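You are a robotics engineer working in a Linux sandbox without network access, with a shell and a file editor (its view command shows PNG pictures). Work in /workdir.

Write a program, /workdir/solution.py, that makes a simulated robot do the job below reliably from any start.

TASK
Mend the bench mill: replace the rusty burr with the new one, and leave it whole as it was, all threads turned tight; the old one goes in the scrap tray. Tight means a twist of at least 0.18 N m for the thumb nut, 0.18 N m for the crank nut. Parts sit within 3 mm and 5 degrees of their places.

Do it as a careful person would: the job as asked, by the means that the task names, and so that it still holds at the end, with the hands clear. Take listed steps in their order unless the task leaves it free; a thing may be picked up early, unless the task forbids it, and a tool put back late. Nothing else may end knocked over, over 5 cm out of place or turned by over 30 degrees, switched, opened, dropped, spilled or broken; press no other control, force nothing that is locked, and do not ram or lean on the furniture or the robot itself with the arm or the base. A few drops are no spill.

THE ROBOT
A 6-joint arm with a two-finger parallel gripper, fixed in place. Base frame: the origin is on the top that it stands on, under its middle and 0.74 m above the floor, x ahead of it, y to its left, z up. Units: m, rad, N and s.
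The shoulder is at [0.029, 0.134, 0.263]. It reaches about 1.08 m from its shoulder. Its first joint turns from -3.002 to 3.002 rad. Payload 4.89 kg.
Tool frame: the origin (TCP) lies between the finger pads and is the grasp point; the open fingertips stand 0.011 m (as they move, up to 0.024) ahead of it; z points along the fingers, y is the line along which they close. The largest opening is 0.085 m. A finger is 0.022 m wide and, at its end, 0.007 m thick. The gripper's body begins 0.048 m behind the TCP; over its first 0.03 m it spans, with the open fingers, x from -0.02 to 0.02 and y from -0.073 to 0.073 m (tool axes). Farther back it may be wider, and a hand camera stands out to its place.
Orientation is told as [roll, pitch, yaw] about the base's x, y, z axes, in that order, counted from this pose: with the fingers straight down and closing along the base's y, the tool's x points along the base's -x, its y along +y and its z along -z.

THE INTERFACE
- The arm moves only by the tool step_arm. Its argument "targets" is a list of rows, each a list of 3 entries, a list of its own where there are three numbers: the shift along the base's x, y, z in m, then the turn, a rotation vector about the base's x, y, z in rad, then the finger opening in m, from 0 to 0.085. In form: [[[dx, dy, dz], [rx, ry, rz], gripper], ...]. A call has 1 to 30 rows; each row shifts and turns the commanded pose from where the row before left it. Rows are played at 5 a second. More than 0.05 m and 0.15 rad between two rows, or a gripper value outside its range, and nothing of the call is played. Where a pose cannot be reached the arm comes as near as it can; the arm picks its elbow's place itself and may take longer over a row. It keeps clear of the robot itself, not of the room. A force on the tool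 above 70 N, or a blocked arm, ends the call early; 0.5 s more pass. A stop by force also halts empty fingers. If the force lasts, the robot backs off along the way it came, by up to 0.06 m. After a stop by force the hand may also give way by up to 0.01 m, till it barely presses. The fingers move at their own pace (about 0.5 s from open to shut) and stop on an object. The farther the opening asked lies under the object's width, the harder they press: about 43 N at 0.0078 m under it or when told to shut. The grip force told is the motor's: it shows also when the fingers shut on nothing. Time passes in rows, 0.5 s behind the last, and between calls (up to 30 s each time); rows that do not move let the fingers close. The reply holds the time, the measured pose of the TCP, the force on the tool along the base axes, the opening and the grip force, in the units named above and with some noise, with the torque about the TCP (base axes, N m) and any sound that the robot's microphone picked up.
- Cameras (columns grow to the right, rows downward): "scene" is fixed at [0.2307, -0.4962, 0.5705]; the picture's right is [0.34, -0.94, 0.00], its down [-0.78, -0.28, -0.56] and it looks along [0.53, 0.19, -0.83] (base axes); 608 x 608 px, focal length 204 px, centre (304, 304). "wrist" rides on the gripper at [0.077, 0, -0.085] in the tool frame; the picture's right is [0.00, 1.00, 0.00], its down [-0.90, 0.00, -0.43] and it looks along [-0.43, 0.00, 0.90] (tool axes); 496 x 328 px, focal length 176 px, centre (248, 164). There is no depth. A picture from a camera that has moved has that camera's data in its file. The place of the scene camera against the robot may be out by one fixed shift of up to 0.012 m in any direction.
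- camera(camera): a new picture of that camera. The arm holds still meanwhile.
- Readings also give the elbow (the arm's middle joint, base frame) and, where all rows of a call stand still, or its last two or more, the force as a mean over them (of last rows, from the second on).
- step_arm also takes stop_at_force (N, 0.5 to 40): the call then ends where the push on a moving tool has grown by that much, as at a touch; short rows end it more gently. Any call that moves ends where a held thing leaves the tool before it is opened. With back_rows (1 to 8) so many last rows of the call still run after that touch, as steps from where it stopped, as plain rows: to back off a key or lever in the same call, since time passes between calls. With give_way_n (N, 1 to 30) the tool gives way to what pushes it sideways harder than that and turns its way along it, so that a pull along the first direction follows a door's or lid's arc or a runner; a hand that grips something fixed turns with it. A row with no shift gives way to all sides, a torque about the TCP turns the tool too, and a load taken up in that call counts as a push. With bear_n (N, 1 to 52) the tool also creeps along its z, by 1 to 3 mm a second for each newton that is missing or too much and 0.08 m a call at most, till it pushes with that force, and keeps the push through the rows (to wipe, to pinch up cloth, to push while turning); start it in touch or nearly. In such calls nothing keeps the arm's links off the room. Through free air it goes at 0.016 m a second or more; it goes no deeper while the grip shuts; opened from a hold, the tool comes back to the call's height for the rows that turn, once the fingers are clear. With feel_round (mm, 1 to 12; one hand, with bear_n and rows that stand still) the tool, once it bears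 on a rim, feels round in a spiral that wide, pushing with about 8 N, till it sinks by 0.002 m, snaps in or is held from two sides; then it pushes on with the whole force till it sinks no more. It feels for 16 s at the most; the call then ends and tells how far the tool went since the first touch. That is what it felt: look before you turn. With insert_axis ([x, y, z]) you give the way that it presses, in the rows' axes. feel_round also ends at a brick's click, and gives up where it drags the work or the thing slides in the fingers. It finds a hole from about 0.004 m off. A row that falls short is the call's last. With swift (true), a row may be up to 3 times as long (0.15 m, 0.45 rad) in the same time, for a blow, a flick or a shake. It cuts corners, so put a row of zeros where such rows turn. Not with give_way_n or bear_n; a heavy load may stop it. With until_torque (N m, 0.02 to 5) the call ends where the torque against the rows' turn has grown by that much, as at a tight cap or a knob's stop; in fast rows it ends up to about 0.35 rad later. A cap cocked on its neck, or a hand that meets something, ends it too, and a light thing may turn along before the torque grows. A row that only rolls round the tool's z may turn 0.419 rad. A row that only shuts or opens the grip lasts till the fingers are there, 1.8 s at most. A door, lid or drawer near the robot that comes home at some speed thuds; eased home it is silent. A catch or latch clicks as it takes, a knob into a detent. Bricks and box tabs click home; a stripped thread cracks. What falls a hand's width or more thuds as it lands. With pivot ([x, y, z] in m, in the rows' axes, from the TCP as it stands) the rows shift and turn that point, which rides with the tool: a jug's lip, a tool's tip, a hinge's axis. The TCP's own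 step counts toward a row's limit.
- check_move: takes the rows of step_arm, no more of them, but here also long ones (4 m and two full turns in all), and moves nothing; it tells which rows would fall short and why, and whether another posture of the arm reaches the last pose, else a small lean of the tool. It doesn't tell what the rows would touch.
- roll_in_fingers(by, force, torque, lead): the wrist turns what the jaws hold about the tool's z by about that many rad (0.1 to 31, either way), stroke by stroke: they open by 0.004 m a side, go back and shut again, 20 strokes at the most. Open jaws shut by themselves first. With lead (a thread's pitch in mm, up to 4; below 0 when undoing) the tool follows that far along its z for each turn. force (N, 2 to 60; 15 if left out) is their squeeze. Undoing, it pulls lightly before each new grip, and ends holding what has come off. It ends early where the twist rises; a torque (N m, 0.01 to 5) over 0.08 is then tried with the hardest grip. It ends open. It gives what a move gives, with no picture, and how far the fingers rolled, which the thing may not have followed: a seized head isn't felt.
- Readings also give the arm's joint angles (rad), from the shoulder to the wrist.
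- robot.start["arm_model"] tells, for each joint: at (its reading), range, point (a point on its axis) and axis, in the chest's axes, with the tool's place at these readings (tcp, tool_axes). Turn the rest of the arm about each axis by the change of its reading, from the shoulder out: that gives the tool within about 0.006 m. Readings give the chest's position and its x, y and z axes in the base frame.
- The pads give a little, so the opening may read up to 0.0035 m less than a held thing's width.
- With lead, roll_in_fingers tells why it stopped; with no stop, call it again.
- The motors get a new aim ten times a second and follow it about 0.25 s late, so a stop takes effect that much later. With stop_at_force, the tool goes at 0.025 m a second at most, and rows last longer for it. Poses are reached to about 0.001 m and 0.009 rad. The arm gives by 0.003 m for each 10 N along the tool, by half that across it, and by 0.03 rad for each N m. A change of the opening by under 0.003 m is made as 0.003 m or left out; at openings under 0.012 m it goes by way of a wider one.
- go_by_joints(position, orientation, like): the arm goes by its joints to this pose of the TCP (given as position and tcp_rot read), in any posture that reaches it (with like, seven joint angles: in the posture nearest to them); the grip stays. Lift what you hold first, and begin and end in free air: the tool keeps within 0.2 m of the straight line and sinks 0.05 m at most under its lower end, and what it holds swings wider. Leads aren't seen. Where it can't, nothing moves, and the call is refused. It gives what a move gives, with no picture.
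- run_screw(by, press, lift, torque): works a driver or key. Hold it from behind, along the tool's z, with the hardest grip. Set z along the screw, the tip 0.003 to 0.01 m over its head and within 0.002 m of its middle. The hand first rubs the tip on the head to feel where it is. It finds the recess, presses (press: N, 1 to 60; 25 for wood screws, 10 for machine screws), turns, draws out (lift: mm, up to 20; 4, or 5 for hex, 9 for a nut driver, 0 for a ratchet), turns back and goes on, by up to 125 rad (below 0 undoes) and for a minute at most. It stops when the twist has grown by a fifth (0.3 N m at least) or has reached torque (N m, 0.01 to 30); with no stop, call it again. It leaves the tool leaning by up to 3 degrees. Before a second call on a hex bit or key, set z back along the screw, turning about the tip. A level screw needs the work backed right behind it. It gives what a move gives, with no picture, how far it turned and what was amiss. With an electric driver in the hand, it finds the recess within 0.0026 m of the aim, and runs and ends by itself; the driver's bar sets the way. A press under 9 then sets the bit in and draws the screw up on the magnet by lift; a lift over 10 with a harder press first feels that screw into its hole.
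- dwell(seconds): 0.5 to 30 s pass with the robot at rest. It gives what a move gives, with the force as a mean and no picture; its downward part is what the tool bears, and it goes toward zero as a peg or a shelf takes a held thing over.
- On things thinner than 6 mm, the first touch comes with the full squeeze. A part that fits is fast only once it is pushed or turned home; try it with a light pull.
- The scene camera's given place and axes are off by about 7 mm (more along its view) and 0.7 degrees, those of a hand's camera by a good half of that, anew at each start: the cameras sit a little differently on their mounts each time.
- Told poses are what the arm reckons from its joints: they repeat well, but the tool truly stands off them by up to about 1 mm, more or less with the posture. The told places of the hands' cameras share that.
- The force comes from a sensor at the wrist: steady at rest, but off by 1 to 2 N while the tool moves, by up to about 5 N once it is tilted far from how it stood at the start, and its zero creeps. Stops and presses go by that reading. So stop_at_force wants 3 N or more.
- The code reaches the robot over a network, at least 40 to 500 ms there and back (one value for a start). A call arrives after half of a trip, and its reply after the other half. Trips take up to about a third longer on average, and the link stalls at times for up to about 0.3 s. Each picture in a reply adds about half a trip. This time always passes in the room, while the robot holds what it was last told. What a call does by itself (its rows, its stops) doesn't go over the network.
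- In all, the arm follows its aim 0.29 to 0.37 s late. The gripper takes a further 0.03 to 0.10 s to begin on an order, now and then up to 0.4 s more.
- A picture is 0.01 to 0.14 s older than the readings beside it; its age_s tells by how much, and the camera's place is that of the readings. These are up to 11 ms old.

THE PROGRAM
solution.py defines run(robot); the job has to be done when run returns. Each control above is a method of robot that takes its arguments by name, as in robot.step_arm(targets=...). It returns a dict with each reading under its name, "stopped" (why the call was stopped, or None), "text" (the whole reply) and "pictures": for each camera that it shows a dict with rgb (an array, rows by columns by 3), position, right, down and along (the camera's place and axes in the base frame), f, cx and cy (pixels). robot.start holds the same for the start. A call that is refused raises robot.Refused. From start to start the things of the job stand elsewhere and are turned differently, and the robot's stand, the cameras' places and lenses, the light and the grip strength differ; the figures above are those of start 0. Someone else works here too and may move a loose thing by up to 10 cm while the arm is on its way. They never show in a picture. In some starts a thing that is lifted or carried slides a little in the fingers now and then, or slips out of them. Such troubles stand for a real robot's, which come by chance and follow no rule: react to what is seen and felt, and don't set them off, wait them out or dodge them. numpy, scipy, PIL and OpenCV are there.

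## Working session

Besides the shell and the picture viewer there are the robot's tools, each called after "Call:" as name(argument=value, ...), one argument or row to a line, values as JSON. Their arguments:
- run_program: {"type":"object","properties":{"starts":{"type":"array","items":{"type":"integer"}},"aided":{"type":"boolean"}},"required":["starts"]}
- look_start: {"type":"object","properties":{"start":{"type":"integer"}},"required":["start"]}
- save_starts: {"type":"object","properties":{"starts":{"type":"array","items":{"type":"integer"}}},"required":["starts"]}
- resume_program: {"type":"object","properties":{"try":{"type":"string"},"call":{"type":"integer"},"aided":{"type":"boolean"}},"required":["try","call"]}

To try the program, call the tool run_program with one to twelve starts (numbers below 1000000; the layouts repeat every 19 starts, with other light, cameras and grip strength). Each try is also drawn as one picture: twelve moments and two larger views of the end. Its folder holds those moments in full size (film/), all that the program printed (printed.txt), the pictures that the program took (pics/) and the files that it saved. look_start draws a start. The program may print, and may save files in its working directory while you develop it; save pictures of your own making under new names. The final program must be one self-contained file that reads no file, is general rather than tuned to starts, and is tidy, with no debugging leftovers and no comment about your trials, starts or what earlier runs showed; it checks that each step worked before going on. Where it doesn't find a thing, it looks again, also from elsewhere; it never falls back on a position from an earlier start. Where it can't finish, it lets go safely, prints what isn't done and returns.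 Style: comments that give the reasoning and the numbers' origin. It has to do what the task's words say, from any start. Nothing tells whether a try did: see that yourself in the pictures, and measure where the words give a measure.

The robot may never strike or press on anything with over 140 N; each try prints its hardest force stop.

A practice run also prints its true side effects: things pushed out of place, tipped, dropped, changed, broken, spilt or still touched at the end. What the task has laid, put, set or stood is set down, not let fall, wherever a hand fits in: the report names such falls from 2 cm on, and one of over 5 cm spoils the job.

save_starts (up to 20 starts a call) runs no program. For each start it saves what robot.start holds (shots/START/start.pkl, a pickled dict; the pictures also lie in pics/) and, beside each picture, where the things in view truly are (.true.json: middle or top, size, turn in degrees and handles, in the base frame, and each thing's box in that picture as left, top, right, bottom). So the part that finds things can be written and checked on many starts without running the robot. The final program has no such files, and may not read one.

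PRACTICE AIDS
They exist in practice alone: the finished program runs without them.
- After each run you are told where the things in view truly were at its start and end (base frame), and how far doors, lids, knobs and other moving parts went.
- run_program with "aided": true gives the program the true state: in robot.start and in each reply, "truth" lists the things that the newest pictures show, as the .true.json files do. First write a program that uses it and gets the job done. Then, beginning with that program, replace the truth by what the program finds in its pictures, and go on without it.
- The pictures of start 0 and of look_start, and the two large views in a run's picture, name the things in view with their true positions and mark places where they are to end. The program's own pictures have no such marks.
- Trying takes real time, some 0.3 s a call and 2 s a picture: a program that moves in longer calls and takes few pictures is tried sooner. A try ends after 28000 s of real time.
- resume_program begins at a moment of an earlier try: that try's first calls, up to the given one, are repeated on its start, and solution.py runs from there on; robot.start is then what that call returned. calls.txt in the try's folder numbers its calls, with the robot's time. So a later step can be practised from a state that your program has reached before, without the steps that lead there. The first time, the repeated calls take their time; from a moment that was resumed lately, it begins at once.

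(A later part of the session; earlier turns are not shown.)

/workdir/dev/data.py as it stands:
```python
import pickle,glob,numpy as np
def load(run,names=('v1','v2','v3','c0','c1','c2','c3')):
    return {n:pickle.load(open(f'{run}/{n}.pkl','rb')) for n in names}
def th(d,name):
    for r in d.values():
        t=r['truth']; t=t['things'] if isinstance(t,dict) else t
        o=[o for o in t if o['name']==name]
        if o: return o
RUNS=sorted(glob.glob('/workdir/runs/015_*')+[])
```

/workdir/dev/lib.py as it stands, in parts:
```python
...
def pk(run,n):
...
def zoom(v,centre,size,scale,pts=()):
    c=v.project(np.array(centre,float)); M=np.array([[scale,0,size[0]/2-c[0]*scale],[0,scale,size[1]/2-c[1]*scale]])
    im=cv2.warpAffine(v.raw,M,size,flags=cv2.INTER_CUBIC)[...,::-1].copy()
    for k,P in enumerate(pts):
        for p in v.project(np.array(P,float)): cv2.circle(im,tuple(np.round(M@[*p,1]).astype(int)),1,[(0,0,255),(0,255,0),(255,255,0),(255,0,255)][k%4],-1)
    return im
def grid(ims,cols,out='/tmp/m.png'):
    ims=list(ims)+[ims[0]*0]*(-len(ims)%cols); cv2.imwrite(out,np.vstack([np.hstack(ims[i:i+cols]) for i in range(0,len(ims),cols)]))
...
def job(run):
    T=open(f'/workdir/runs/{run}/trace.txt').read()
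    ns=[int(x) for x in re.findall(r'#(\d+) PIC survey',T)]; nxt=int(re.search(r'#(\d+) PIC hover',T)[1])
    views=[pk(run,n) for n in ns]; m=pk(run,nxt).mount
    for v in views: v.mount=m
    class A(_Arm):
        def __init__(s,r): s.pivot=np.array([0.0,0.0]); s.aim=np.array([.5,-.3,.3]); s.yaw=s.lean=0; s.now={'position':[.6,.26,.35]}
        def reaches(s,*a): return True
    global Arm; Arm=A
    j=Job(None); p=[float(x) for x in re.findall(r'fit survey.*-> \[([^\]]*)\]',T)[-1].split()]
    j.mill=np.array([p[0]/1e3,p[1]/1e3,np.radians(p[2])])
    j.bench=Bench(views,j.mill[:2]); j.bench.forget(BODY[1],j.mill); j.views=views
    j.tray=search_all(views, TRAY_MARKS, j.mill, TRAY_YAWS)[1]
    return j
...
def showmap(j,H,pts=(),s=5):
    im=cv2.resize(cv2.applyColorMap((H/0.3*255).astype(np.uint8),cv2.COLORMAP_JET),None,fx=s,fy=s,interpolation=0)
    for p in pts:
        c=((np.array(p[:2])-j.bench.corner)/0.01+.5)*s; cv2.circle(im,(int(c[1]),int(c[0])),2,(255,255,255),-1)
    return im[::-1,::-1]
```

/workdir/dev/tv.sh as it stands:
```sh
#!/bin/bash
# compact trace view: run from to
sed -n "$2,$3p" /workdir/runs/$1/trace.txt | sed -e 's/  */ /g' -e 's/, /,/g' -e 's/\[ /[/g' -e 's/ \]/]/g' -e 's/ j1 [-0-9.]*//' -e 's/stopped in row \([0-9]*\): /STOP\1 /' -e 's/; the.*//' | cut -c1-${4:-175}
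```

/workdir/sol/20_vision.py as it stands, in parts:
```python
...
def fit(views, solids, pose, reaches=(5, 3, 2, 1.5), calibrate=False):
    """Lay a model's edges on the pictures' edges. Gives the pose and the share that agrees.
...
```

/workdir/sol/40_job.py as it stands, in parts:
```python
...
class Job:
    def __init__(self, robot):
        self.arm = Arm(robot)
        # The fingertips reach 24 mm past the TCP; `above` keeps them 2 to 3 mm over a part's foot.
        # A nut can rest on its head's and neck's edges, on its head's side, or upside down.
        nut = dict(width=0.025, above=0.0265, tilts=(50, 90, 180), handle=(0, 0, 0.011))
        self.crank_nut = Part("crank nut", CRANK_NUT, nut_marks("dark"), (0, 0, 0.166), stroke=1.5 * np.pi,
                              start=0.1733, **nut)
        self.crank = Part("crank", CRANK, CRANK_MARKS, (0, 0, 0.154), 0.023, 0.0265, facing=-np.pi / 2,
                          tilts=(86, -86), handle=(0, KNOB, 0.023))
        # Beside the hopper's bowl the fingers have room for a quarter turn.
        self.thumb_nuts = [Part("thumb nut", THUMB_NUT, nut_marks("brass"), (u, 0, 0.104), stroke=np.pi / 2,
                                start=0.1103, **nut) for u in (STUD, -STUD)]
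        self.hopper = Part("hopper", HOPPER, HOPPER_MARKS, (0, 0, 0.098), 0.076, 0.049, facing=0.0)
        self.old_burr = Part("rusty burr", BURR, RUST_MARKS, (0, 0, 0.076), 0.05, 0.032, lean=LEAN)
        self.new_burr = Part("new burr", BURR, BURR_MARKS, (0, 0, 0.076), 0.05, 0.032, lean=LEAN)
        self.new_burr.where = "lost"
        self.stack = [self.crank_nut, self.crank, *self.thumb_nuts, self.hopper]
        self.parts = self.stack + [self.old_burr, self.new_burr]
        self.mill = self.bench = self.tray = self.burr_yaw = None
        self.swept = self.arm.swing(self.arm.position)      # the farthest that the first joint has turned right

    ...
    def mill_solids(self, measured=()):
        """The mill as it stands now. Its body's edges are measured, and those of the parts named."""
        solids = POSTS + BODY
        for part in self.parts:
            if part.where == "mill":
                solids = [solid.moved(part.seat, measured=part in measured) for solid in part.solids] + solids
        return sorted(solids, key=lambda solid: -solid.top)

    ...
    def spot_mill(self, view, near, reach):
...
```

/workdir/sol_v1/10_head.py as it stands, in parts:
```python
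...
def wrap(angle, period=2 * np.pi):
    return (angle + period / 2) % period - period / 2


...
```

```bash
cd /workdir; dev/tv.sh 031_start201 263 290 170 | grep -v "fit "; echo; dev/tv.sh 031_start202 283 312 170; echo;  dev/tv.sh 031_start200 494 513 170 | grep -v "fit "; echo; dev/tv.sh 031_start204 391 413 170| grep -v "fit "; grep "crank_error" runs/031_start208/trace.txt | grep -v PIC| cut -c1-150
```

```text
== scrap rusty burr
#372 664.6 go<travel [739.6 -301.5 299.7] [-0.003,-0.004,-2.11] F [1.0,0.5,-0.4] Mz 0.02 w 0.0851 
#373 PIC look_at<lookouts
 search find_tray<scrap_in_tray [(0.9,[701.0,-379.0,0.0])]
#375 668.8 go<travel [468.1 -347.9 250.1] [-0.005,0.628,-1.483] F [1.0,-0.3,-1.4] Mz 0.1 w 0.0851 
#376 PIC hover<take_off
#377 670.8 go<reach_in [467.4 -350. 250.3] [-0.005,0.628,-1.483] F [1.6,0.3,-1.2] Mz 0.15 w 0.0653 
#378 677.7 feel_to<feel_to [467.5 -350.4 161.2] [-0.005,0.627,-1.483] F [1.0,-0.5,-1.0] Mz 0.11 w 0.0653 stop_at_force 
#379 682.1 feel_to<feel_to [467.7 -350.3 108.1] [-0.005,0.628,-1.484] F [0.9,0.6,-0.7] Mz 0.11 w 0.0653 stop_at_force 
#380 PIC see_between_fingers<take_off
#381 683.8 grasp<take_off [467.7 -350.5 108.4] [-0.005,0.626,-1.483] F [0.7,0.0,-0.2] Mz 0.11 w 0.0493 
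#382 686.7 feel_to<feel_to [468.2 -350.7 138.2] [-0.005,0.626,-1.483] F [1.2,0.2,-2.8] Mz 0.09 w 0.0493 stop_at_force 
#383 687.9 go<go_height [467.7 -350.5 222.2] [-0.005,0.626,-1.483] F [1.6,-0.2,-2.3] Mz 0.13 w 0.0493 
#385 693.1 go<travel [698.7 -379.4 81.] [-0.007,0.628,-2.99] F [0.0,1.1,-1.7] Mz -0.09 w 0.0493 
#386 697.2 feel_to<feel_to [698.3 -379.5 66.8] [0.002,0.634,-2.984] F [-0.7,1.2,-2.6] Mz -0.13 w 0.0493 stop_at_force STOP13 the arm was blocked (forearm on something out
!! TROUBLE the place for the rusty burr is not clear
#387 700.1 feel_to<feel_to [698.6 -379.5 96.7] [0.002,0.634,-2.984] F [-0.5,0.6,-2.8] Mz -0.08 w 0.0493 stop_at_force 
#388 701.7 go<go_height [698.2 -379.6 249.8] [0.002,0.632,-2.984] F [-0.3,0.8,-2.9] Mz -0.1 w 0.0493 
#390 704.8 go<travel [706.4 -251.1 250.] [0.002,0.627,-2.133] F [1.1,0.4,-2.6] Mz 0.04 w 0.0493 
#391 711.6 feel_to<feel_to [706.7 -251.4 161.1] [0.002,0.627,-2.133] F [0.9,0.0,-2.2] Mz 0.07 w 0.0493 stop_at_force 

#368 752.5 go<go_height [492.5 -353.1 222.3] [0.0,0.628,-0.927] F [1.9,0.7,-1.2] Mz 0.09 w 0.0496 
#372 757.7 go<travel [751.9 -331.9 81.1] [0.003,0.634,-1.141] F [0.6,0.5,-0.6] Mz 0.02 w 0.0496 
#373 762.2 feel_to<feel_to [752. -331.8 35.9] [0.002,0.634,-1.143] F [1.3,1.2,0.8] Mz 0.06 w 0.0496 stop_at_force STOP18 the force on the tool changed by as much as was a
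#374 763.7 set_down<scrap [752. -331.8 35.9] [0.002,0.634,-1.143] F [1.0,1.0,0.2] Mz 0.06 w 0.0649 
#375 765.1 go<go_height [752.5 -331.9 86.5] [0.002,0.632,-1.143] F [0.9,1.1,0.1] Mz 0.05 w 0.0649 
#376 767.0 go<travel [750.9 -331.7 235.3] [-0.002,0.625,-1.146] F [1.2,1.0,0.4] Mz 0.07 w 0.0853 
!! TROUBLE the arm did not get to where it was sent
#377 768.3 go<travel [749.5 -330.3 246.1] [0.005,0.621,-1.141] F [1.2,1.4,0.1] Mz 0.07 w 0.0853 
!! TROUBLE the arm did not get to where it was sent
#378 769.6 go<travel [747.6 -329.5 255.4] [0.007,0.62,-1.142] F [1.4,1.0,-0.2] Mz 0.07 w 0.0853 
!! TROUBLE the arm did not get to where it was sent
#379 770.9 go<travel [746.4 -328.1 264.4] [0.009,0.616,-1.142] F [0.9,0.8,0.1] Mz 0.05 w 0.0853 
!! TROUBLE the arm did not get to where it was sent
#380 772.1 go<travel [745.2 -327.8 269.2] [0.011,0.616,-1.142] F [1.5,0.9,-0.2] Mz 0.07 w 0.0853 
!! TROUBLE the arm did not get to where it was sent
!! TROUBLE the scrap tray is nowhere to be seen
#381 773.4 recover<persist [745.3 -327.8 269.1] [0.011,0.616,-1.142] F [1.8,1.1,-0.5] Mz 0.1 w 0.0853 
#382 774.7 go<travel [743.1 -326.9 278.5] [0.004,0.608,-1.147] F [1.4,1.1,0.2] Mz 0.08 w 0.0853 
!! TROUBLE the arm did not get to where it was sent
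#383 776.0 go<travel [741.2 -325.6 289.3] [0.012,0.602,-1.141] F [1.2,1.0,0.1] Mz 0.05 w 0.0853 
!! TROUBLE the arm did not get to where it was sent
#384 777.4 go<travel [740.4 -325.2 294.] [0.012,0.601,-1.142] F [1.4,1.0,0.3] Mz 0.07 w 0.0853 
!! TROUBLE the arm did not get to where it was sent
#385 778.6 go<travel [738.9 -323.4 301.] [0.005,0.593,-1.147] F [1.1,0.8,-0.2] Mz 0.04 w 0.0853 
!! TROUBLE the arm did not get to where it was sent
#386 781.9 go<travel [648.8 -240.8 450.] [0.002,0.004,-0.712] F [0.4,0.3,-0.2] Mz 0.0 w 0.0853 
#387 PIC look_at<lookouts
 search find_tray<scrap_in_tray [(0.91,[751.0,-330.0,0.0])]
== put_on new burr
#388 786.1 go<travel [490.4 -350.8 249.7] [0.002,0.634,-0.923] F [1.4,0.9,0.1] Mz 0.1 w 0.0853 

== screw_on thumb nut
#371 953.4 go<travel [494.1 -394. 249.8] [0.004,0.001,-0.422] F [-0.6,0.1,-0.3] Mz 0.0 w 0.0853 
#372 PIC hover<screw_on
#374 957.7 go<travel [627.3 -503.3 86.6] [0.0,-0.002,-0.373] F [-0.4,-0.1,0.3] Mz 0.02 w 0.05 
#375 PIC pick<screw_on
 search sightings<spot [(0.99,[627.0,-501.0,0.0]),(0.55,[563.0,-391.0,0.0])]
#376 960.3 go<travel [628.2 -503.1 76.2] [0.0,-0.004,-0.373] F [-0.3,0.0,0.0] Mz 0.02 w 0.04 
#377 964.6 feel_to<feel_to [628.5 -503.3 26.7] [0.0,-0.002,-0.373] F [-0.4,0.3,0.1] Mz 0.03 w 0.04 stop_at_force 
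#378 965.9 grasp<take [628.5 -503.3 26.6] [0.0,-0.004,-0.373] F [-0.5,0.0,0.2] Mz 0.03 w 0.0151 
!! TROUBLE the thumb nut is not where the fingers shut
#379 967.1 recover<persist [628.5 -503.3 26.6] [0.0,-0.004,-0.373] F [-0.5,0.2,0.0] Mz 0.03 w 0.0292 
#380 970.0 feel_to<feel_to [628.3 -503.1 56.2] [0.0,-0.004,-0.373] F [-0.3,-0.2,-0.4] Mz 0.01 w 0.0292 stop_at_force 

== screw_on thumb nut
#413 941.2 go<travel [432.8 -270.3 249.8] [0.003,0.0,-0.059] F [0.0,-0.5,-0.7] Mz -0.04 w 0.0851 
#414 PIC hover<screw_on
#416 945.5 go<travel [464.7 -135.4 250.] [0.0,-0.006,-0.635] F [0.2,-0.3,-0.1] Mz -0.04 w 0.0503 
#417 952.7 feel_to<feel_to [465.1 -135.9 161.1] [0.002,-0.006,-0.635] F [0.0,-0.5,0.2] Mz -0.01 w 0.0503 stop_at_force 
#418 958.8 feel_to<feel_to [465. -135.8 86.6] [0.002,-0.006,-0.635] F [0.0,-0.1,0.0] Mz -0.01 w 0.0503 stop_at_force 
#419 PIC pick<screw_on
 search sightings<spot [(1.0,[465.0,-136.0,0.0]),(0.81,[433.0,-254.0,0.0])]
#420 961.8 go<travel [463.6 -135.7 86.3] [0.002,-0.006,-0.635] F [0.1,-0.1,-0.1] Mz -0.01 w 0.0405 
#421 963.8 feel_to<feel_to [463.5 -135.8 76.2] [0.002,-0.006,-0.635] F [0.2,-0.1,-0.3] Mz -0.01 w 0.0405 stop_at_force 
#422 968.5 feel_to<feel_to [464. -135.9 26.4] [0.002,-0.006,-0.635] F [0.0,0.1,0.0] Mz -0.03 w 0.0405 stop_at_force 
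#423 970.0 grasp<take [464. -135.9 26.3] [0.002,-0.006,-0.635] F [0.1,-0.1,0.0] Mz -0.03 w 0.0152 
!! TROUBLE the thumb nut is not where the fingers shut
#424 971.6 recover<persist [464. -135.9 26.3] [0.002,-0.006,-0.635] F [0.1,0.0,-0.2] Mz -0.04 w 0.0293 
#425 974.8 feel_to<feel_to [463.4 -135.4 56.1] [0.002,-0.006,-0.635] F [-0.3,-0.4,-0.8] Mz -0.04 w 0.0293 stop_at_force 
== crank_error
   fit hover<crank_error [ 531.2 -410.    15.6] -> [ 531.14 -409.99   15.62] 0.93 
   fit crank_error<persist [ 530.9 -409.8   15.5] -> [ 530.58 -408.47   19.72] 0.59 
   fit crank_error<persist [ 530.9 -409.8   10.5] -> [ 531.26 -408.18    8.3 ] 0.33 
   fit crank_error<persist [ 530.9 -409.8   20.5] -> [ 530.56 -408.43   19.72] 0.63 
   fit crank_error<persist [ 530.9 -409.8    5.5] -> [ 531.21 -408.22    7.08] 0.34 
   fit crank_error<persist [ 530.9 -409.8   25.5] -> [ 530.63 -408.4    19.79] 0.61 
== crank_error
   fit hover<crank_error [ 531.1 -409.9   15.5] -> [ 531.16 -409.92   15.63] 0.93 
   fit crank_error<persist [ 530.9 -409.8   15.5] -> [ 531.22 -408.6    11.22] 0.59 
   fit crank_error<persist [ 530.9 -409.8   10.5] -> [ 531.24 -408.58   11.24] 0.61 
   fit crank_error<persist [ 530.9 -409.8   20.5] -> [ 531.25 -408.54   23.13] 0.34 
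   fit crank_error<persist [ 530.9 -409.8    5.5] -> [ 531.24 -408.59   11.22] 0.61 
   fit crank_error<persist [ 530.9 -409.8   25.5] -> [ 531.6  -408.45   26.12] 0.34 
== crank_error
   fit hover<crank_error [ 531.8 -409.5   15.8] -> [ 531.1  -409.78   15.4 ] 0.98 
   fit crank_error<persist [ 530.9 -409.8   15.5] -> [ 531.22 -407.95   16.03] 0.63 
   fit crank_error<persist [ 530.9 -409.8   10.5] -> [ 530.85 -408.     15.64] 0.62 
   fit crank_error<persist [ 530.9 -409.8   20.5] -> [ 530.85 -407.98   15.68] 0.62 
   fit crank_error<persist [ 530.9 -409.8    5.5] -> [ 528.97 -408.86    0.52] 0.30 
   fit crank_error<persist [ 530.9 -409.8   25.5] -> [ 530.79 -408.02   28.57] 0.33 
```

```bash
cd /workdir; dev/tv.sh 031_start203 224 246 170 | grep -v "fit "; grep -n "PIC" runs/031_start203/trace.txt | sed -n 14,24p; echo; dev/tv.sh 031_start200 244 252 170; echo; grep -n "set_down<park\|take_off<persist\|lift_off" runs/031_start204/trace.txt | sed -n 1,12p | cut -c1-150; dev/tv.sh 031_start207 366 380 170| grep -v "fit "; grep "fit see_between" runs/031_start207/trace.txt | sed -n '29,31p' | cut -c1-120
```

```text
#192 506.2 on_thread<unscrew [350.5 -284.6 138.7] [0.004,-0.004,0.757] F [3.9,-0.1,-8.2] Mz -0.08 w 0.024 
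#193 510.9 unscrew<take_off [350.3 -285. 138.9] [0.002,-0.002,0.759] F [-0.7,0.0,-0.2] Mz -0.03 w 0.024 
#194 512.8 on_thread<unscrew [350.4 -284.7 141.7] [0.002,-0.001,0.758] F [-0.7,-1.1,-0.4] Mz -0.02 w 0.024 
#195 514.1 feel_to<feel_to [350.5 -285.3 147.3] [0.002,-0.001,0.758] F [-0.6,-0.3,-1.3] Mz -0.03 w 0.024 stop_at_force 
#196 515.0 feel_to<feel_to [350.3 -285.1 144.2] [0.002,-0.001,0.758] F [-0.3,-0.1,-1.3] Mz -0.01 w 0.024 stop_at_force 
#197 516.0 go<go_height [350.4 -285. 154.4] [0.002,-0.001,0.758] F [-0.3,-0.5,-0.8] Mz -0.02 w 0.024 
#260 523.5 go<travel [342.2 -88.1 181.4] [-0.002,0.0,0.277] F [-0.6,-0.4,-0.3] Mz -0.01 w 0.0151 STOP8 the held thing left the tool
!! TROUBLE the thumb nut slipped out of the fingers
#261 524.7 recover<persist [342.3 -87.9 181.4] [-0.003,0.0,0.277] F [-0.7,-0.3,-0.4] Mz -0.03 w 0.0293 
#262 527.4 feel_to<feel_to [342.1 -87.7 211.2] [-0.003,0.0,0.277] F [-0.2,-0.5,-1.1] Mz -0.01 w 0.0293 stop_at_force 
#263 528.3 go<go_height [342.1 -87.8 250.2] [-0.003,0.0,0.277] F [-0.9,-0.2,-1.0] Mz -0.02 w 0.0293 
#264 533.5 go<travel [369. -1.8 299.8] [0.0,-0.003,-1.875] F [-0.7,-1.2,-0.3] Mz -0.04 w 0.0852 
#265 PIC look_at<lookouts
 search sightings<find [(0.96,[416.0,-216.0,0.0]),(0.71,[352.0,-248.0,0.0])]
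 search sightings<find [(0.74,[360.0,-201.0,0.0]),(0.74,[422.0,-203.0,0.0])]
 search sightings<find [(0.57,[416.0,-187.0,0.0]),(0.58,[398.0,-297.0,0.0])]
#267 536.9 go<travel [415.7 -216.4 300.5] [-0.002,-0.002,-2.97] F [0.0,0.3,-0.5] Mz -0.02 w 0.0852 
#268 543.6 feel_to<feel_to [416.6 -216. 212.7] [-0.002,-0.002,-2.968] F [-0.4,-0.4,0.8] Mz 0.02 w 0.0852 stop_at_force 
#269 544.9 feel_to<feel_to [416.7 -216.3 203.5] [-0.002,-0.002,-2.968] F [0.1,0.1,0.1] Mz 0.01 w 0.0852 stop_at_force 
#270 PIC examine<find
#271 550.0 go<travel [416.8 -216.2 204.] [0.0,0.0,-0.874] F [0.2,-0.3,0.1] Mz -0.01 w 0.0852 
#272 PIC examine<find
#273 555.1 go<travel [416.4 -216.4 203.6] [-0.005,0.001,1.224] F [-0.9,-0.2,0.0] Mz -0.01 w 0.0852 
245:#272 PIC examine<find
247:#274 PIC examine<find
448:#280 PIC look_at<lookouts
455:#285 PIC examine<find
457:#287 PIC examine<find
459:#289 PIC examine<find
660:#295 PIC look_at<lookouts
667:#300 PIC examine<find
669:#302 PIC examine<find
671:#304 PIC examine<find
872:#310 PIC look_at<lookouts

 fit see_between_fingers<take_off [424.6 -363.2 335.] -> [426.88 -363.63 334.81] 0.95 
 fit see_between_fingers<take_off [426.1 -365.8 335.] -> [426.88 -363.63 334.81] 0.95 
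 fit see_between_fingers<take_off [429.1 -365.8 335.] -> [426.88 -363.62 334.82] 0.95 
#207 566.4 grasp<take_off [427. -363.7 147.4] [0.002,0.005,-0.433] F [-0.6,0.6,-0.4] Mz 0.0 w 0.076 
#208 569.3 feel_to<feel_to [427. -363.3 177.4] [0.002,0.005,-0.433] F [0.2,0.0,-4.8] Mz 0.01 w 0.076 stop_at_force 
#209 570.5 go<go_height [427.1 -363.4 239.2] [0.002,0.005,-0.433] F [-0.2,-0.2,-4.6] Mz 0.0 w 0.076 
#211 574.1 go<travel [807.1 -223.6 213.1] [-0.005,0.002,-1.51] F [0.1,-0.2,0.1] Mz 0.01 w 0.0659 STOP13 the held thing left the tool
!! TROUBLE the hopper slipped out of the fingers
#212 575.4 recover<persist [807.1 -223.7 212.8] [-0.004,0.002,-1.51] F [0.2,-0.1,0.2] Mz 0.02 w 0.0799 

78:#50 160.7 set_down<park [ 385.8 -154.8   26.2] [0.002, 0.0, -1.923] F [0.1, 0.1, -0.3] Mz 0.03 w 0.0405 j1 -0.826    
93:#64 203.1 set_down<park [ 684.8 -196.2   26. ] [-0.006, 0.0, -0.511] F [-0.7, -0.6, 0.2] Mz 0.01 w 0.038 j1 -0.508    
165:#135 420.2 set_down<park [ 765.3 -195.5   27.6] [0.009, -0.003, 0.072] F [0.2, 0.6, -0.5] Mz 0.01 w 0.0401 j1 -0.457    
243:#212 650.3 set_down<park [ 464.2 -135.9   27.8] [-0.007, 0.002, -0.644] F [-0.2, -0.4, 0.0] Mz -0.01 w 0.0401 j1 -0.641    
267:#341 752.5 set_down<park [344.9 -16.1  48.8] [0.003, -0.002, -1.592] F [0.3, -0.4, -0.2] Mz -0.01 w 0.0851 j1 -0.545    
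826:#451 1051.8 set_down<park [ 334.6 -113.7   26.6] [-0.002, 0.634, 0.152] F [-0.9, -0.3, 0.2] Mz -0.03 w 0.0405 j1 -0.536    
#277 701.4 grasp<take [629.8 -259.8 26.6] [-0.002,0.004,-0.646] F [0.3,0.4,0.3] Mz 0.01 w 0.0239 
#278 703.3 pick<screw_on [629.8 -259.9 26.3] [-0.002,0.003,0.932] F [-0.1,0.7,0.0] Mz 0.02 w 0.04 
#279 705.1 grasp<pick [629.7 -259.9 26.3] [-0.002,0.003,0.93] F [0.1,0.7,0.0] Mz 0.03 w 0.0239 
#280 708.9 go<travel [349.3 -361.3 159.2] [-0.001,0.002,0.213] F [0.1,-0.1,0.0] Mz 0.01 w 0.0239 
#281 PIC see_between_fingers<screw_on
!! TROUBLE the thumb nut has slid off the hand's axis
#282 711.8 feel_to<feel_to [349.8 -361.3 188.9] [-0.001,0.002,0.213] F [0.3,0.5,-0.6] Mz -0.01 w 0.0239 stop_at_force 
#283 713.0 go<go_height [349.7 -360.8 249.8] [-0.001,0.002,0.213] F [-0.3,0.5,-0.8] Mz -0.02 w 0.0239 
   fit see_between_fingers<screw_on [ 349.6 -361.5    0. ] -> [ 346.23 -362.17   -0.  ] 0.89 
   fit see_between_fingers<screw_on [ 352.6 -361.5    0. ] -> [ 351.74 -360.12    0.  ] 0.37 
   fit see_between_fingers<screw_on [ 351.1 -358.9    0. ] -> [ 351.9  -360.37    0.  ] 0.29 
```

```bash
cd /workdir; grep "fit spot<pick" runs/031_start204/trace.txt | sed -n '15,21p' | cut -c1-120; python3 - <<'P'
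exec(open('dev/lib.py').read())
ims=[]
for run,n,c in (('031_start204',419,(0.464,-0.136,0.01)),('031_start200',375,(0.628,-0.503,0.01)),('031_start203',270,(0.416,-0.214,0.01)),('031_start203',272,(0.416,-0.214,0.01))):
    ims.append(zoom(pk(run,n),c,(350,350),4))
for run in ('028_start8','031_start204','031_start209','031_start203'):
    j=job(run); im=showmap(j,j.bench.fixed,[j.mill,(0.06,0)],s=4)
    ims.append(cv2.resize(im,(350,350),interpolation=cv2.INTER_AREA))
grid(ims,4)
P
```

```text
   fit spot<pick [ 465.  -135.7    0. ] -> [ 463.64 -135.58    0.02] 0.92 
   fit spot<pick [ 468.  -135.7    0. ] -> [ 467.53 -137.9    -0.  ] 0.39 
   fit spot<pick [ 466.5 -133.1    0. ] -> [ 463.66 -135.56    0.02] 0.92 
   fit spot<pick [ 463.5 -133.1    0. ] -> [ 463.65 -135.57    0.02] 0.92 
   fit spot<pick [ 462.  -135.7    0. ] -> [ 463.63 -135.6     0.02] 0.90 
   fit spot<pick [ 463.5 -138.3    0. ] -> [ 463.64 -135.59    0.02] 0.90 
   fit spot<pick [ 466.5 -138.3    0. ] -> [ 463.64 -135.59    0.02] 0.90 
```

View /tmp/m.png

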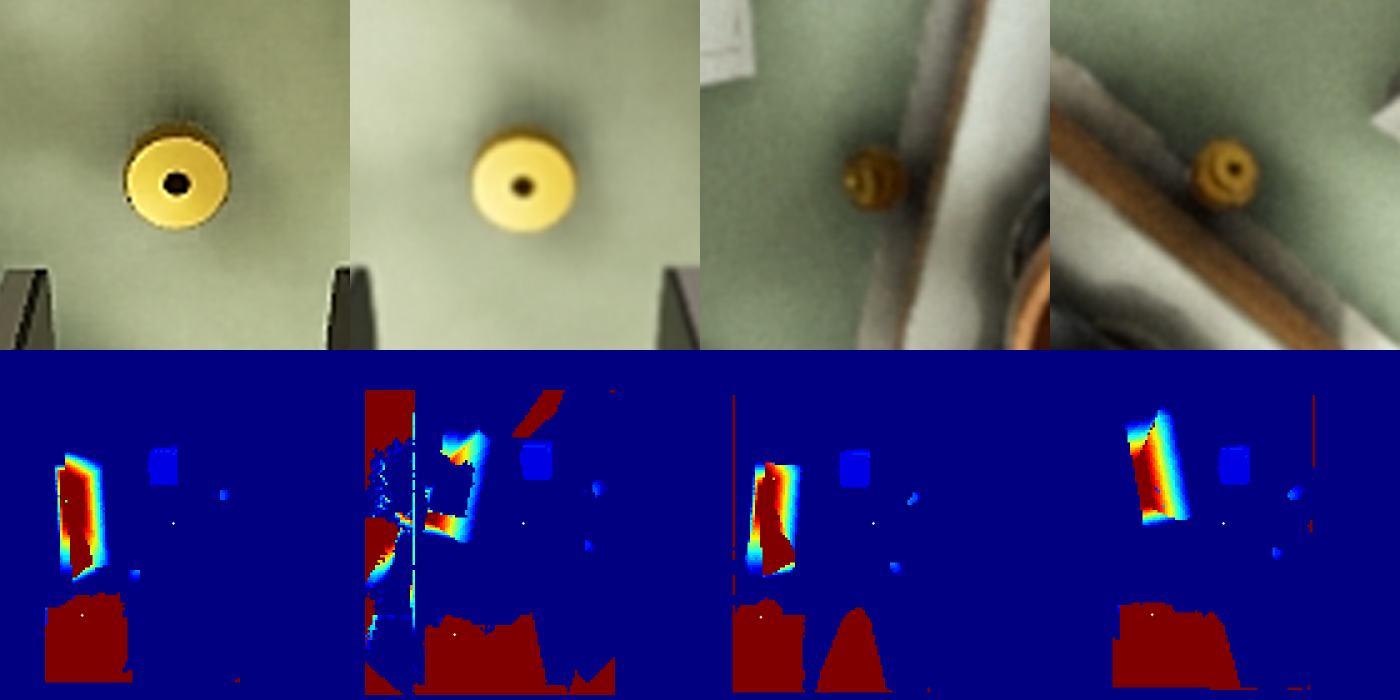

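```bash
cd /workdir; python3 - <<'P'
exec(open('dev/lib.py').read())
j=job('031_start204'); ims=[]
for v in j.views[:4]:
    im=v.raw[...,::-1].copy(); ims.append(cv2.resize(im,(372,246)))
for v in j.views[:4]:
    im=v.raw[...,::-1].copy(); im[v.maps['table']>0.5]//=np.array([4,1,4],np.uint8); ims.append(cv2.resize(im,(372,246)))
grid(ims,4)
P
```

```text
(no output)
```

View /tmp/m.png

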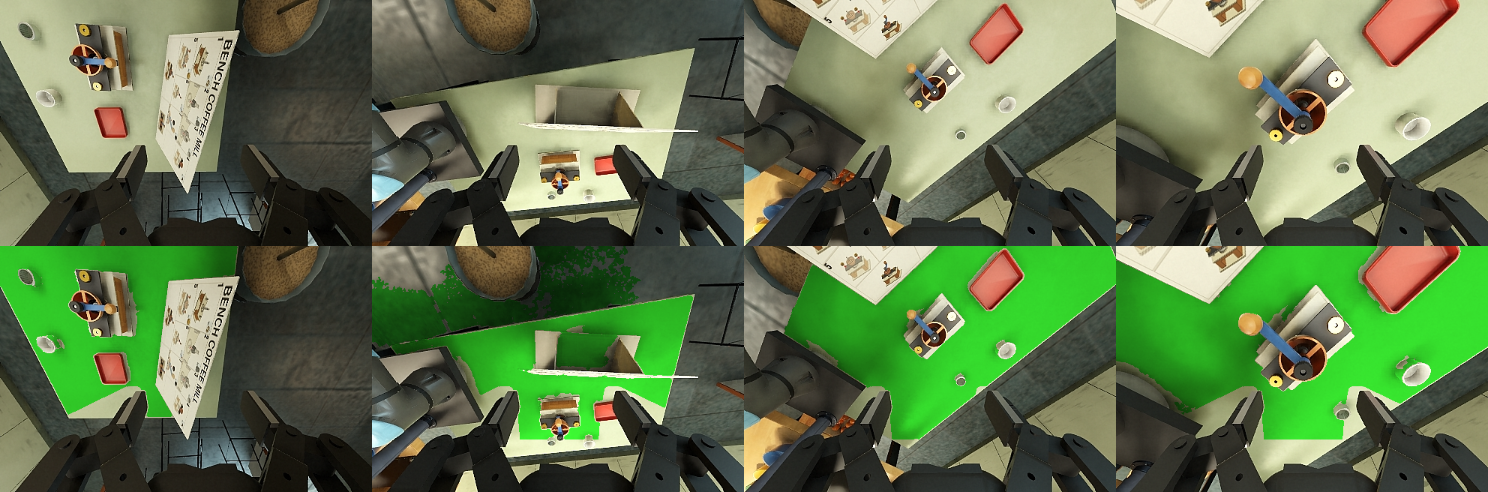

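```bash
cd /workdir; ls -d runs/*/ | wc -l; python3 - <<'P'
exec(open('dev/lib.py').read())
import os
runs=[os.path.basename(os.path.dirname(p)) for p in sorted(glob.glob('runs/*/trace.txt'))]
seen={}
for r in runs:
    if int(r[:3])>=15: seen[r.split('start')[1]]=r
ims=[]; keep=[]
for s,r in seen.items():
    try: j=job(r)
    except Exception as e: print(r,'skip',repr(e)[:50]); continue
    keep.append(r)
    H=j.bench.fixed.copy(); im=showmap(j,H,[j.mill,(0.06,0)],s=2).copy()
    out=cv2.resize((j.bench.inside==0).astype(np.uint8),None,fx=2,fy=2,interpolation=0)[::-1,::-1]; im[out>0]=60
    im=np.ascontiguousarray(im); cv2.putText(im,r[4:]+' L%d v%d'%(int(s)%19,len(j.views)),(3,12),0,0.4,(255,255,255)); ims.append(cv2.resize(im,(230,230),interpolation=cv2.INTER_AREA))
grid(ims,7); print(keep)
P
```

```text
70
022_start109 skip TypeError("'NoneType' object is not subscriptable"
029_start8 skip TypeError("'NoneType' object is not subscriptable"
031_start206 skip TypeError("'NoneType' object is not subscriptable"
['017_start20', '017_start24', '020_start41', '020_start46', '020_start47', '020_start53', '030_start100', '030_start101', '023_start102', '025_start105', '028_start106', '031_start200', '031_start201', '031_start202', '031_start203', '031_start204', '031_start205', '031_start207', '031_start208', '031_start209']
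```

View /tmp/m.png

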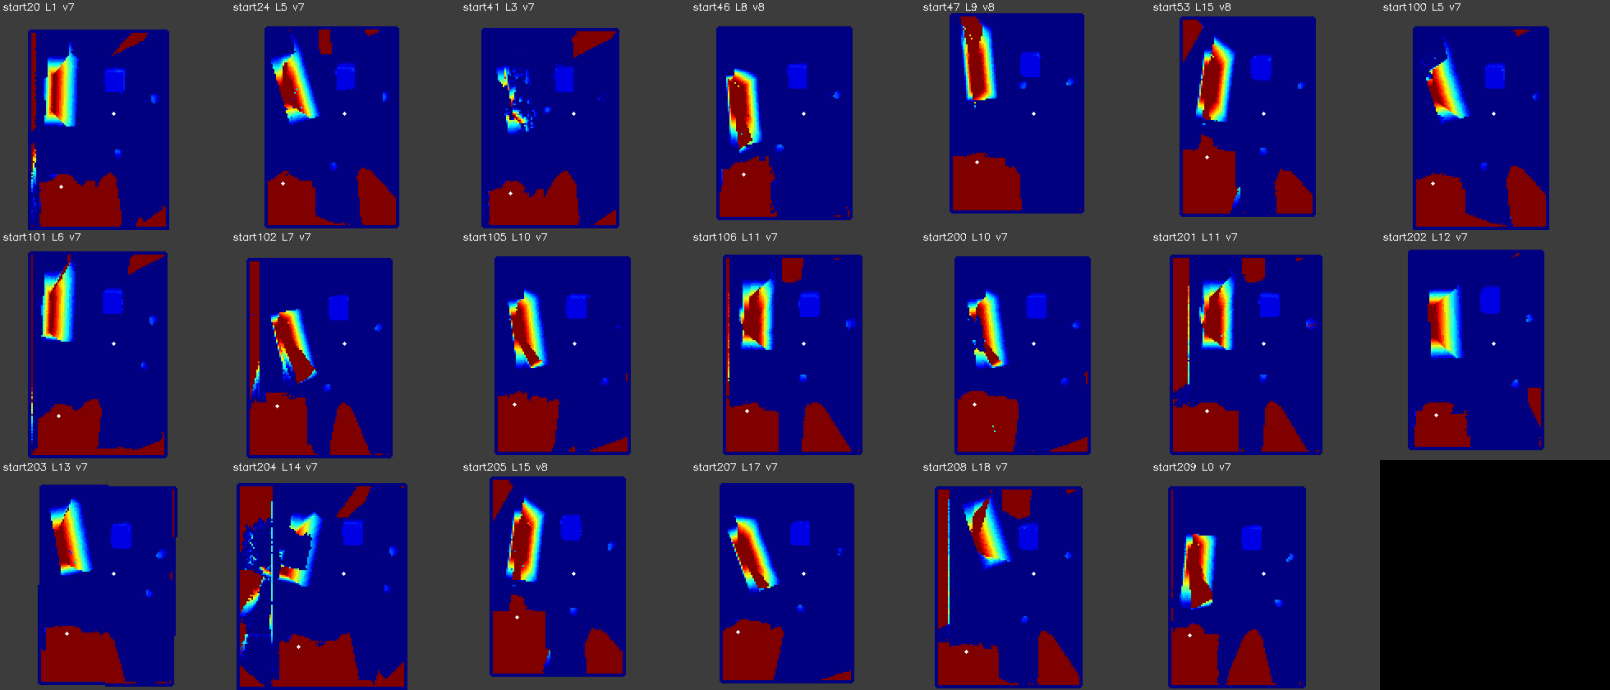

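```bash
cd /workdir; cat > dev/maps.py <<'P'
exec(open('/workdir/dev/lib.py').read())
RUNS=['017_start20', '017_start24', '020_start41', '020_start46', '020_start47', '020_start53', '030_start100', '030_start101', '023_start102', '025_start105', '028_start106', '031_start200', '031_start201', '031_start202', '031_start203', '031_start204', '031_start205', '031_start207', '031_start208', '031_start209']
def tile(j,r,size=230):
    H=j.bench.fixed.copy(); k=H.shape[0]
    im=cv2.applyColorMap((H/0.3*255).astype(np.uint8),cv2.COLORMAP_JET); im[j.bench.inside==0]=60
    im=np.ascontiguousarray(cv2.resize(im,(size,size),interpolation=cv2.INTER_AREA)[::-1,::-1]); cv2.putText(im,r[4:],(3,12),0,0.4,(255,255,255)); return im
P
python3 - <<'P'
exec(open('/workdir/dev/maps.py').read())
j=job('020_start41'); ims=[]
def green(v):
    logs=np.log(v.image+4); r,g,b=np.moveaxis(logs,-1,0); clear=v.hidden==0
    likely = clear & (g > r - 0.07) & (g > b + 0.08) & (g > np.log(80)); logs=logs-np.median(logs[likely],0); r,g,b=np.moveaxis(logs,-1,0)
    return 0.35*(g-b)-0.65*(r-g), logs.mean(-1)
for run,ks in (('020_start41',(0,1,2,3)),('031_start204',(0,1,2,3))):
    j=job(run)
    for k in ks:
        v=j.views[k]; im=v.raw[...,::-1].copy(); im[v.maps['table']>0.5]//=np.array([3,1,3],np.uint8); ims.append(cv2.resize(im,(372,246)))
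    for k in ks:
        g,l=green(j.views[k]); ims.append(cv2.resize(cv2.applyColorMap((np.clip((g+0.1)/0.15,0,1)*255).astype(np.uint8),cv2.COLORMAP_JET),(372,246)))
grid(ims,4)
P
```

```text
(no output)
```

View /tmp/m.png

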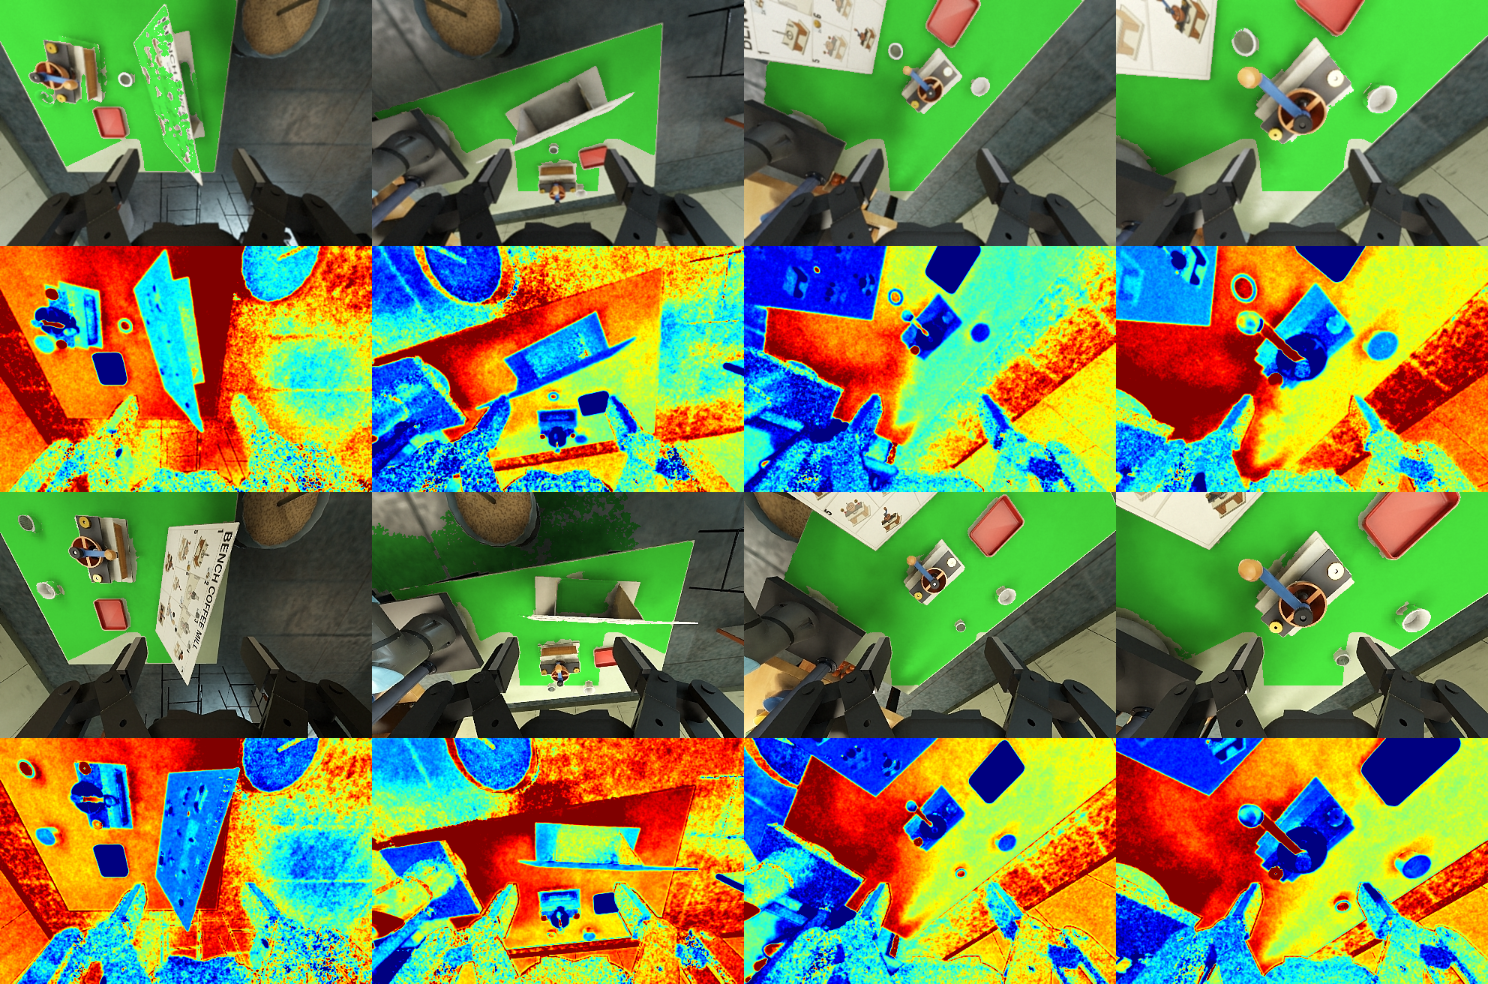

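```bash
cd /workdir; cp -r sol sol_v2; python3 - <<'P'
exec(open('/workdir/dev/maps.py').read())
class A(_Arm):
    def __init__(s,r): s.pivot=np.array([0.06,0.0]); s.aim=np.array([.5,-.3,.3]); s.yaw=s.lean=0; s.now={'position':[.6,.26,.35]}
Arm=A
S=np.array([1e3,1e3,57.3])
for run in ['031_start206']+RUNS:
    T=open(f'runs/{run}/trace.txt').read(); head=T[:T.index('fit survey')]
    ns=[int(x) for x in re.findall(r'#(\d+) PIC survey',head)][-5:]
    p=[float(x) for x in re.findall(r'fit spot_mill.*-> \[([^\]]*)\]',head)[-1].split()]; pose=np.array(p)/S
    m=np.zeros(6); close=[pk(run,n) for n in ns]
    for v in close: v.mount=m
    j=Job(None); sol=j.mill_solids([j.hopper])
    ps=[j.spot_mill(v,pose,0.03) for v in close[1:]]
    if any(q is None for q in ps): print(run,'None',ps); continue
    old=fit(close,sol,pose,(6,5,4,3,2,1.5,1.5),True); mo=m.copy()
    for q in ps: q[2]=pose[2]+wrap(q[2]-pose[2])
    mean=np.mean(ps,0); m[:]=0; m[:3]=np.mean([np.append((mean-q)[:2],0)@v.axes for q,v in zip(ps,close[1:])],0); m0=m.copy()
    new=fit(close,sol,mean,(6,5,4,3,2,1.5,1.5),True)
    print(run,'old',old[0]*S,'%.2f'%old[1],'new',new[0]*S,'%.2f'%new[1],'init',m0[:3]*1e3,'mount',m*1e3)
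P
```

```text
031_start206 None [array([ 0.46, -0.28,  6.05]), array([ 0.47, -0.28,  6.04]), array([ 0.47, -0.27,  6.05]), None]
017_start20 old [ 500.12 -325.21  350.55] 0.91 new [ 500.13 -325.21  350.57] 0.92 init [-1.61  2.68  1.29] mount [-1.28  0.54  7.37 -3.63 -1.36 -0.65]
017_start24 old [ 481.33 -373.32   23.85] 0.94 new [ 481.32 -373.32   23.89] 0.94 init [-2.73 -0.81 -0.39] mount [-3.01 -0.1  -1.92  1.77  1.33  0.61]
020_start41 old [ 543.77 -387.05  347.99] 0.87 new [ 543.77 -387.05  347.99] 0.87 init [-0.1  -2.89 -1.38] mount [ 0.05 -3.61 -1.06 -2.67 -0.5  -0.14]
020_start46 old [ 426.1 -366.8   45.8] 0.95 new [ 426.09 -366.8    45.83] 0.95 init [-1.67 -3.46 -1.65] mount [-0.18 -0.45 -4.46  9.13 -5.51 -3.39]
020_start47 old [ 351.79 -348.12  344.81] 0.91 new [ 351.77 -348.11  344.87] 0.90 init [-5.2  -1.32 -0.64] mount [-4.55  1.06 -9.28 -1.68  0.13 -0.6 ]
020_start53 old [ 321.26 -345.42   22.26] 0.90 new [ 321.26 -345.41   22.28] 0.91 init [-1.26 -1.71 -0.81] mount [-1.71 -0.41 -7.33 -0.45  3.5   1.88]
030_start100 old [ 480.76 -373.56   24.01] 0.88 new [ 480.75 -373.57   24.02] 0.88 init [ 0.32 -5.5  -2.63] mount [ 1.01 -4.32 -5.05  2.12 -2.58 -1.32]
030_start101 old [ 497.55 -336.77  336.2 ] 0.92 new [ 497.55 -336.77  336.21] 0.92 init [-0.69 -1.59 -0.76] mount [ 1.23 -2.06  2.01  0.7  -6.57 -3.72]
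023_start102 None [array([ 0.44, -0.41,  0.09]), array([ 0.44, -0.41,  0.09]), array([ 0.44, -0.4 ,  0.09]), None]
025_start105 None [array([ 0.43, -0.36,  5.85]), None, array([ 0.42, -0.37,  5.85]), array([ 0.43, -0.37,  5.85])]
028_start106 old [ 468.94 -347.92   13.3 ] 0.89 new [ 468.94 -347.92   13.24] 0.89 init [ 4.71 -1.66 -0.81] mount [ 4.69 -0.74 -4.73  0.46 -0.23  0.15]
031_start200 old [ 427.16 -363.49  335.06] 0.86 new [ 427.17 -363.5   335.  ] 0.86 init [4.16 1.18 0.57] mount [ 4.61  1.    3.45  1.38 -1.98 -0.69]
031_start201 old [ 468.36 -348.89   13.23] 0.91 new [ 468.35 -348.89   13.3 ] 0.91 init [-4.94 -1.69 -0.8 ] mount [-5.25 -3.49 -1.31 -7.49  1.22  0.31]
031_start202 old [ 491.15 -350.67  314.11] 0.91 new [ 491.15 -350.68  314.13] 0.91 init [-1.23 -4.39 -2.11] mount [-0.89 -3.55 -0.03  4.96 -1.19 -0.43]
031_start203 old [ 422.7  -287.49   -1.55] 0.86 new [ 422.71 -287.49   -1.55] 0.86 init [0.52 3.55 1.68] mount [ 1.97  1.07  4.8  -6.96 -5.9  -3.04]
031_start204 None [array([ 0.51, -0.28, -0.06]), array([ 0.51, -0.27, -0.06]), None, array([ 0.5 , -0.28,  6.23])]
031_start205 old [ 321.58 -345.07   22.72] 0.93 new [ 321.58 -345.07   22.71] 0.93 init [ 0.6  -4.06 -1.93] mount [-0.77 -1.51 -8.74  4.29  6.94  3.52]
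031_start207 old [ 410.19 -400.41  327.24] 0.88 new [ 410.19 -400.4   327.21] 0.89 init [1.3  3.44 1.63] mount [ 1.72  3.78 -0.23 -0.52 -1.4  -0.57]
031_start208 old [ 531.77 -411.31   15.83] 0.88 new [ 531.77 -411.31   15.87] 0.88 init [-3.03  1.14  0.53] mount [-1.14  3.52 -1.93  6.6  -6.46 -4.45]
031_start209 old [ 434.42 -452.12  355.21] 0.88 new [ 434.4  -452.12  355.23] 0.88 init [-1.4  -5.02 -2.38] mount [-1.05 -3.86 -6.75  0.68 -1.3  -0.96]
```

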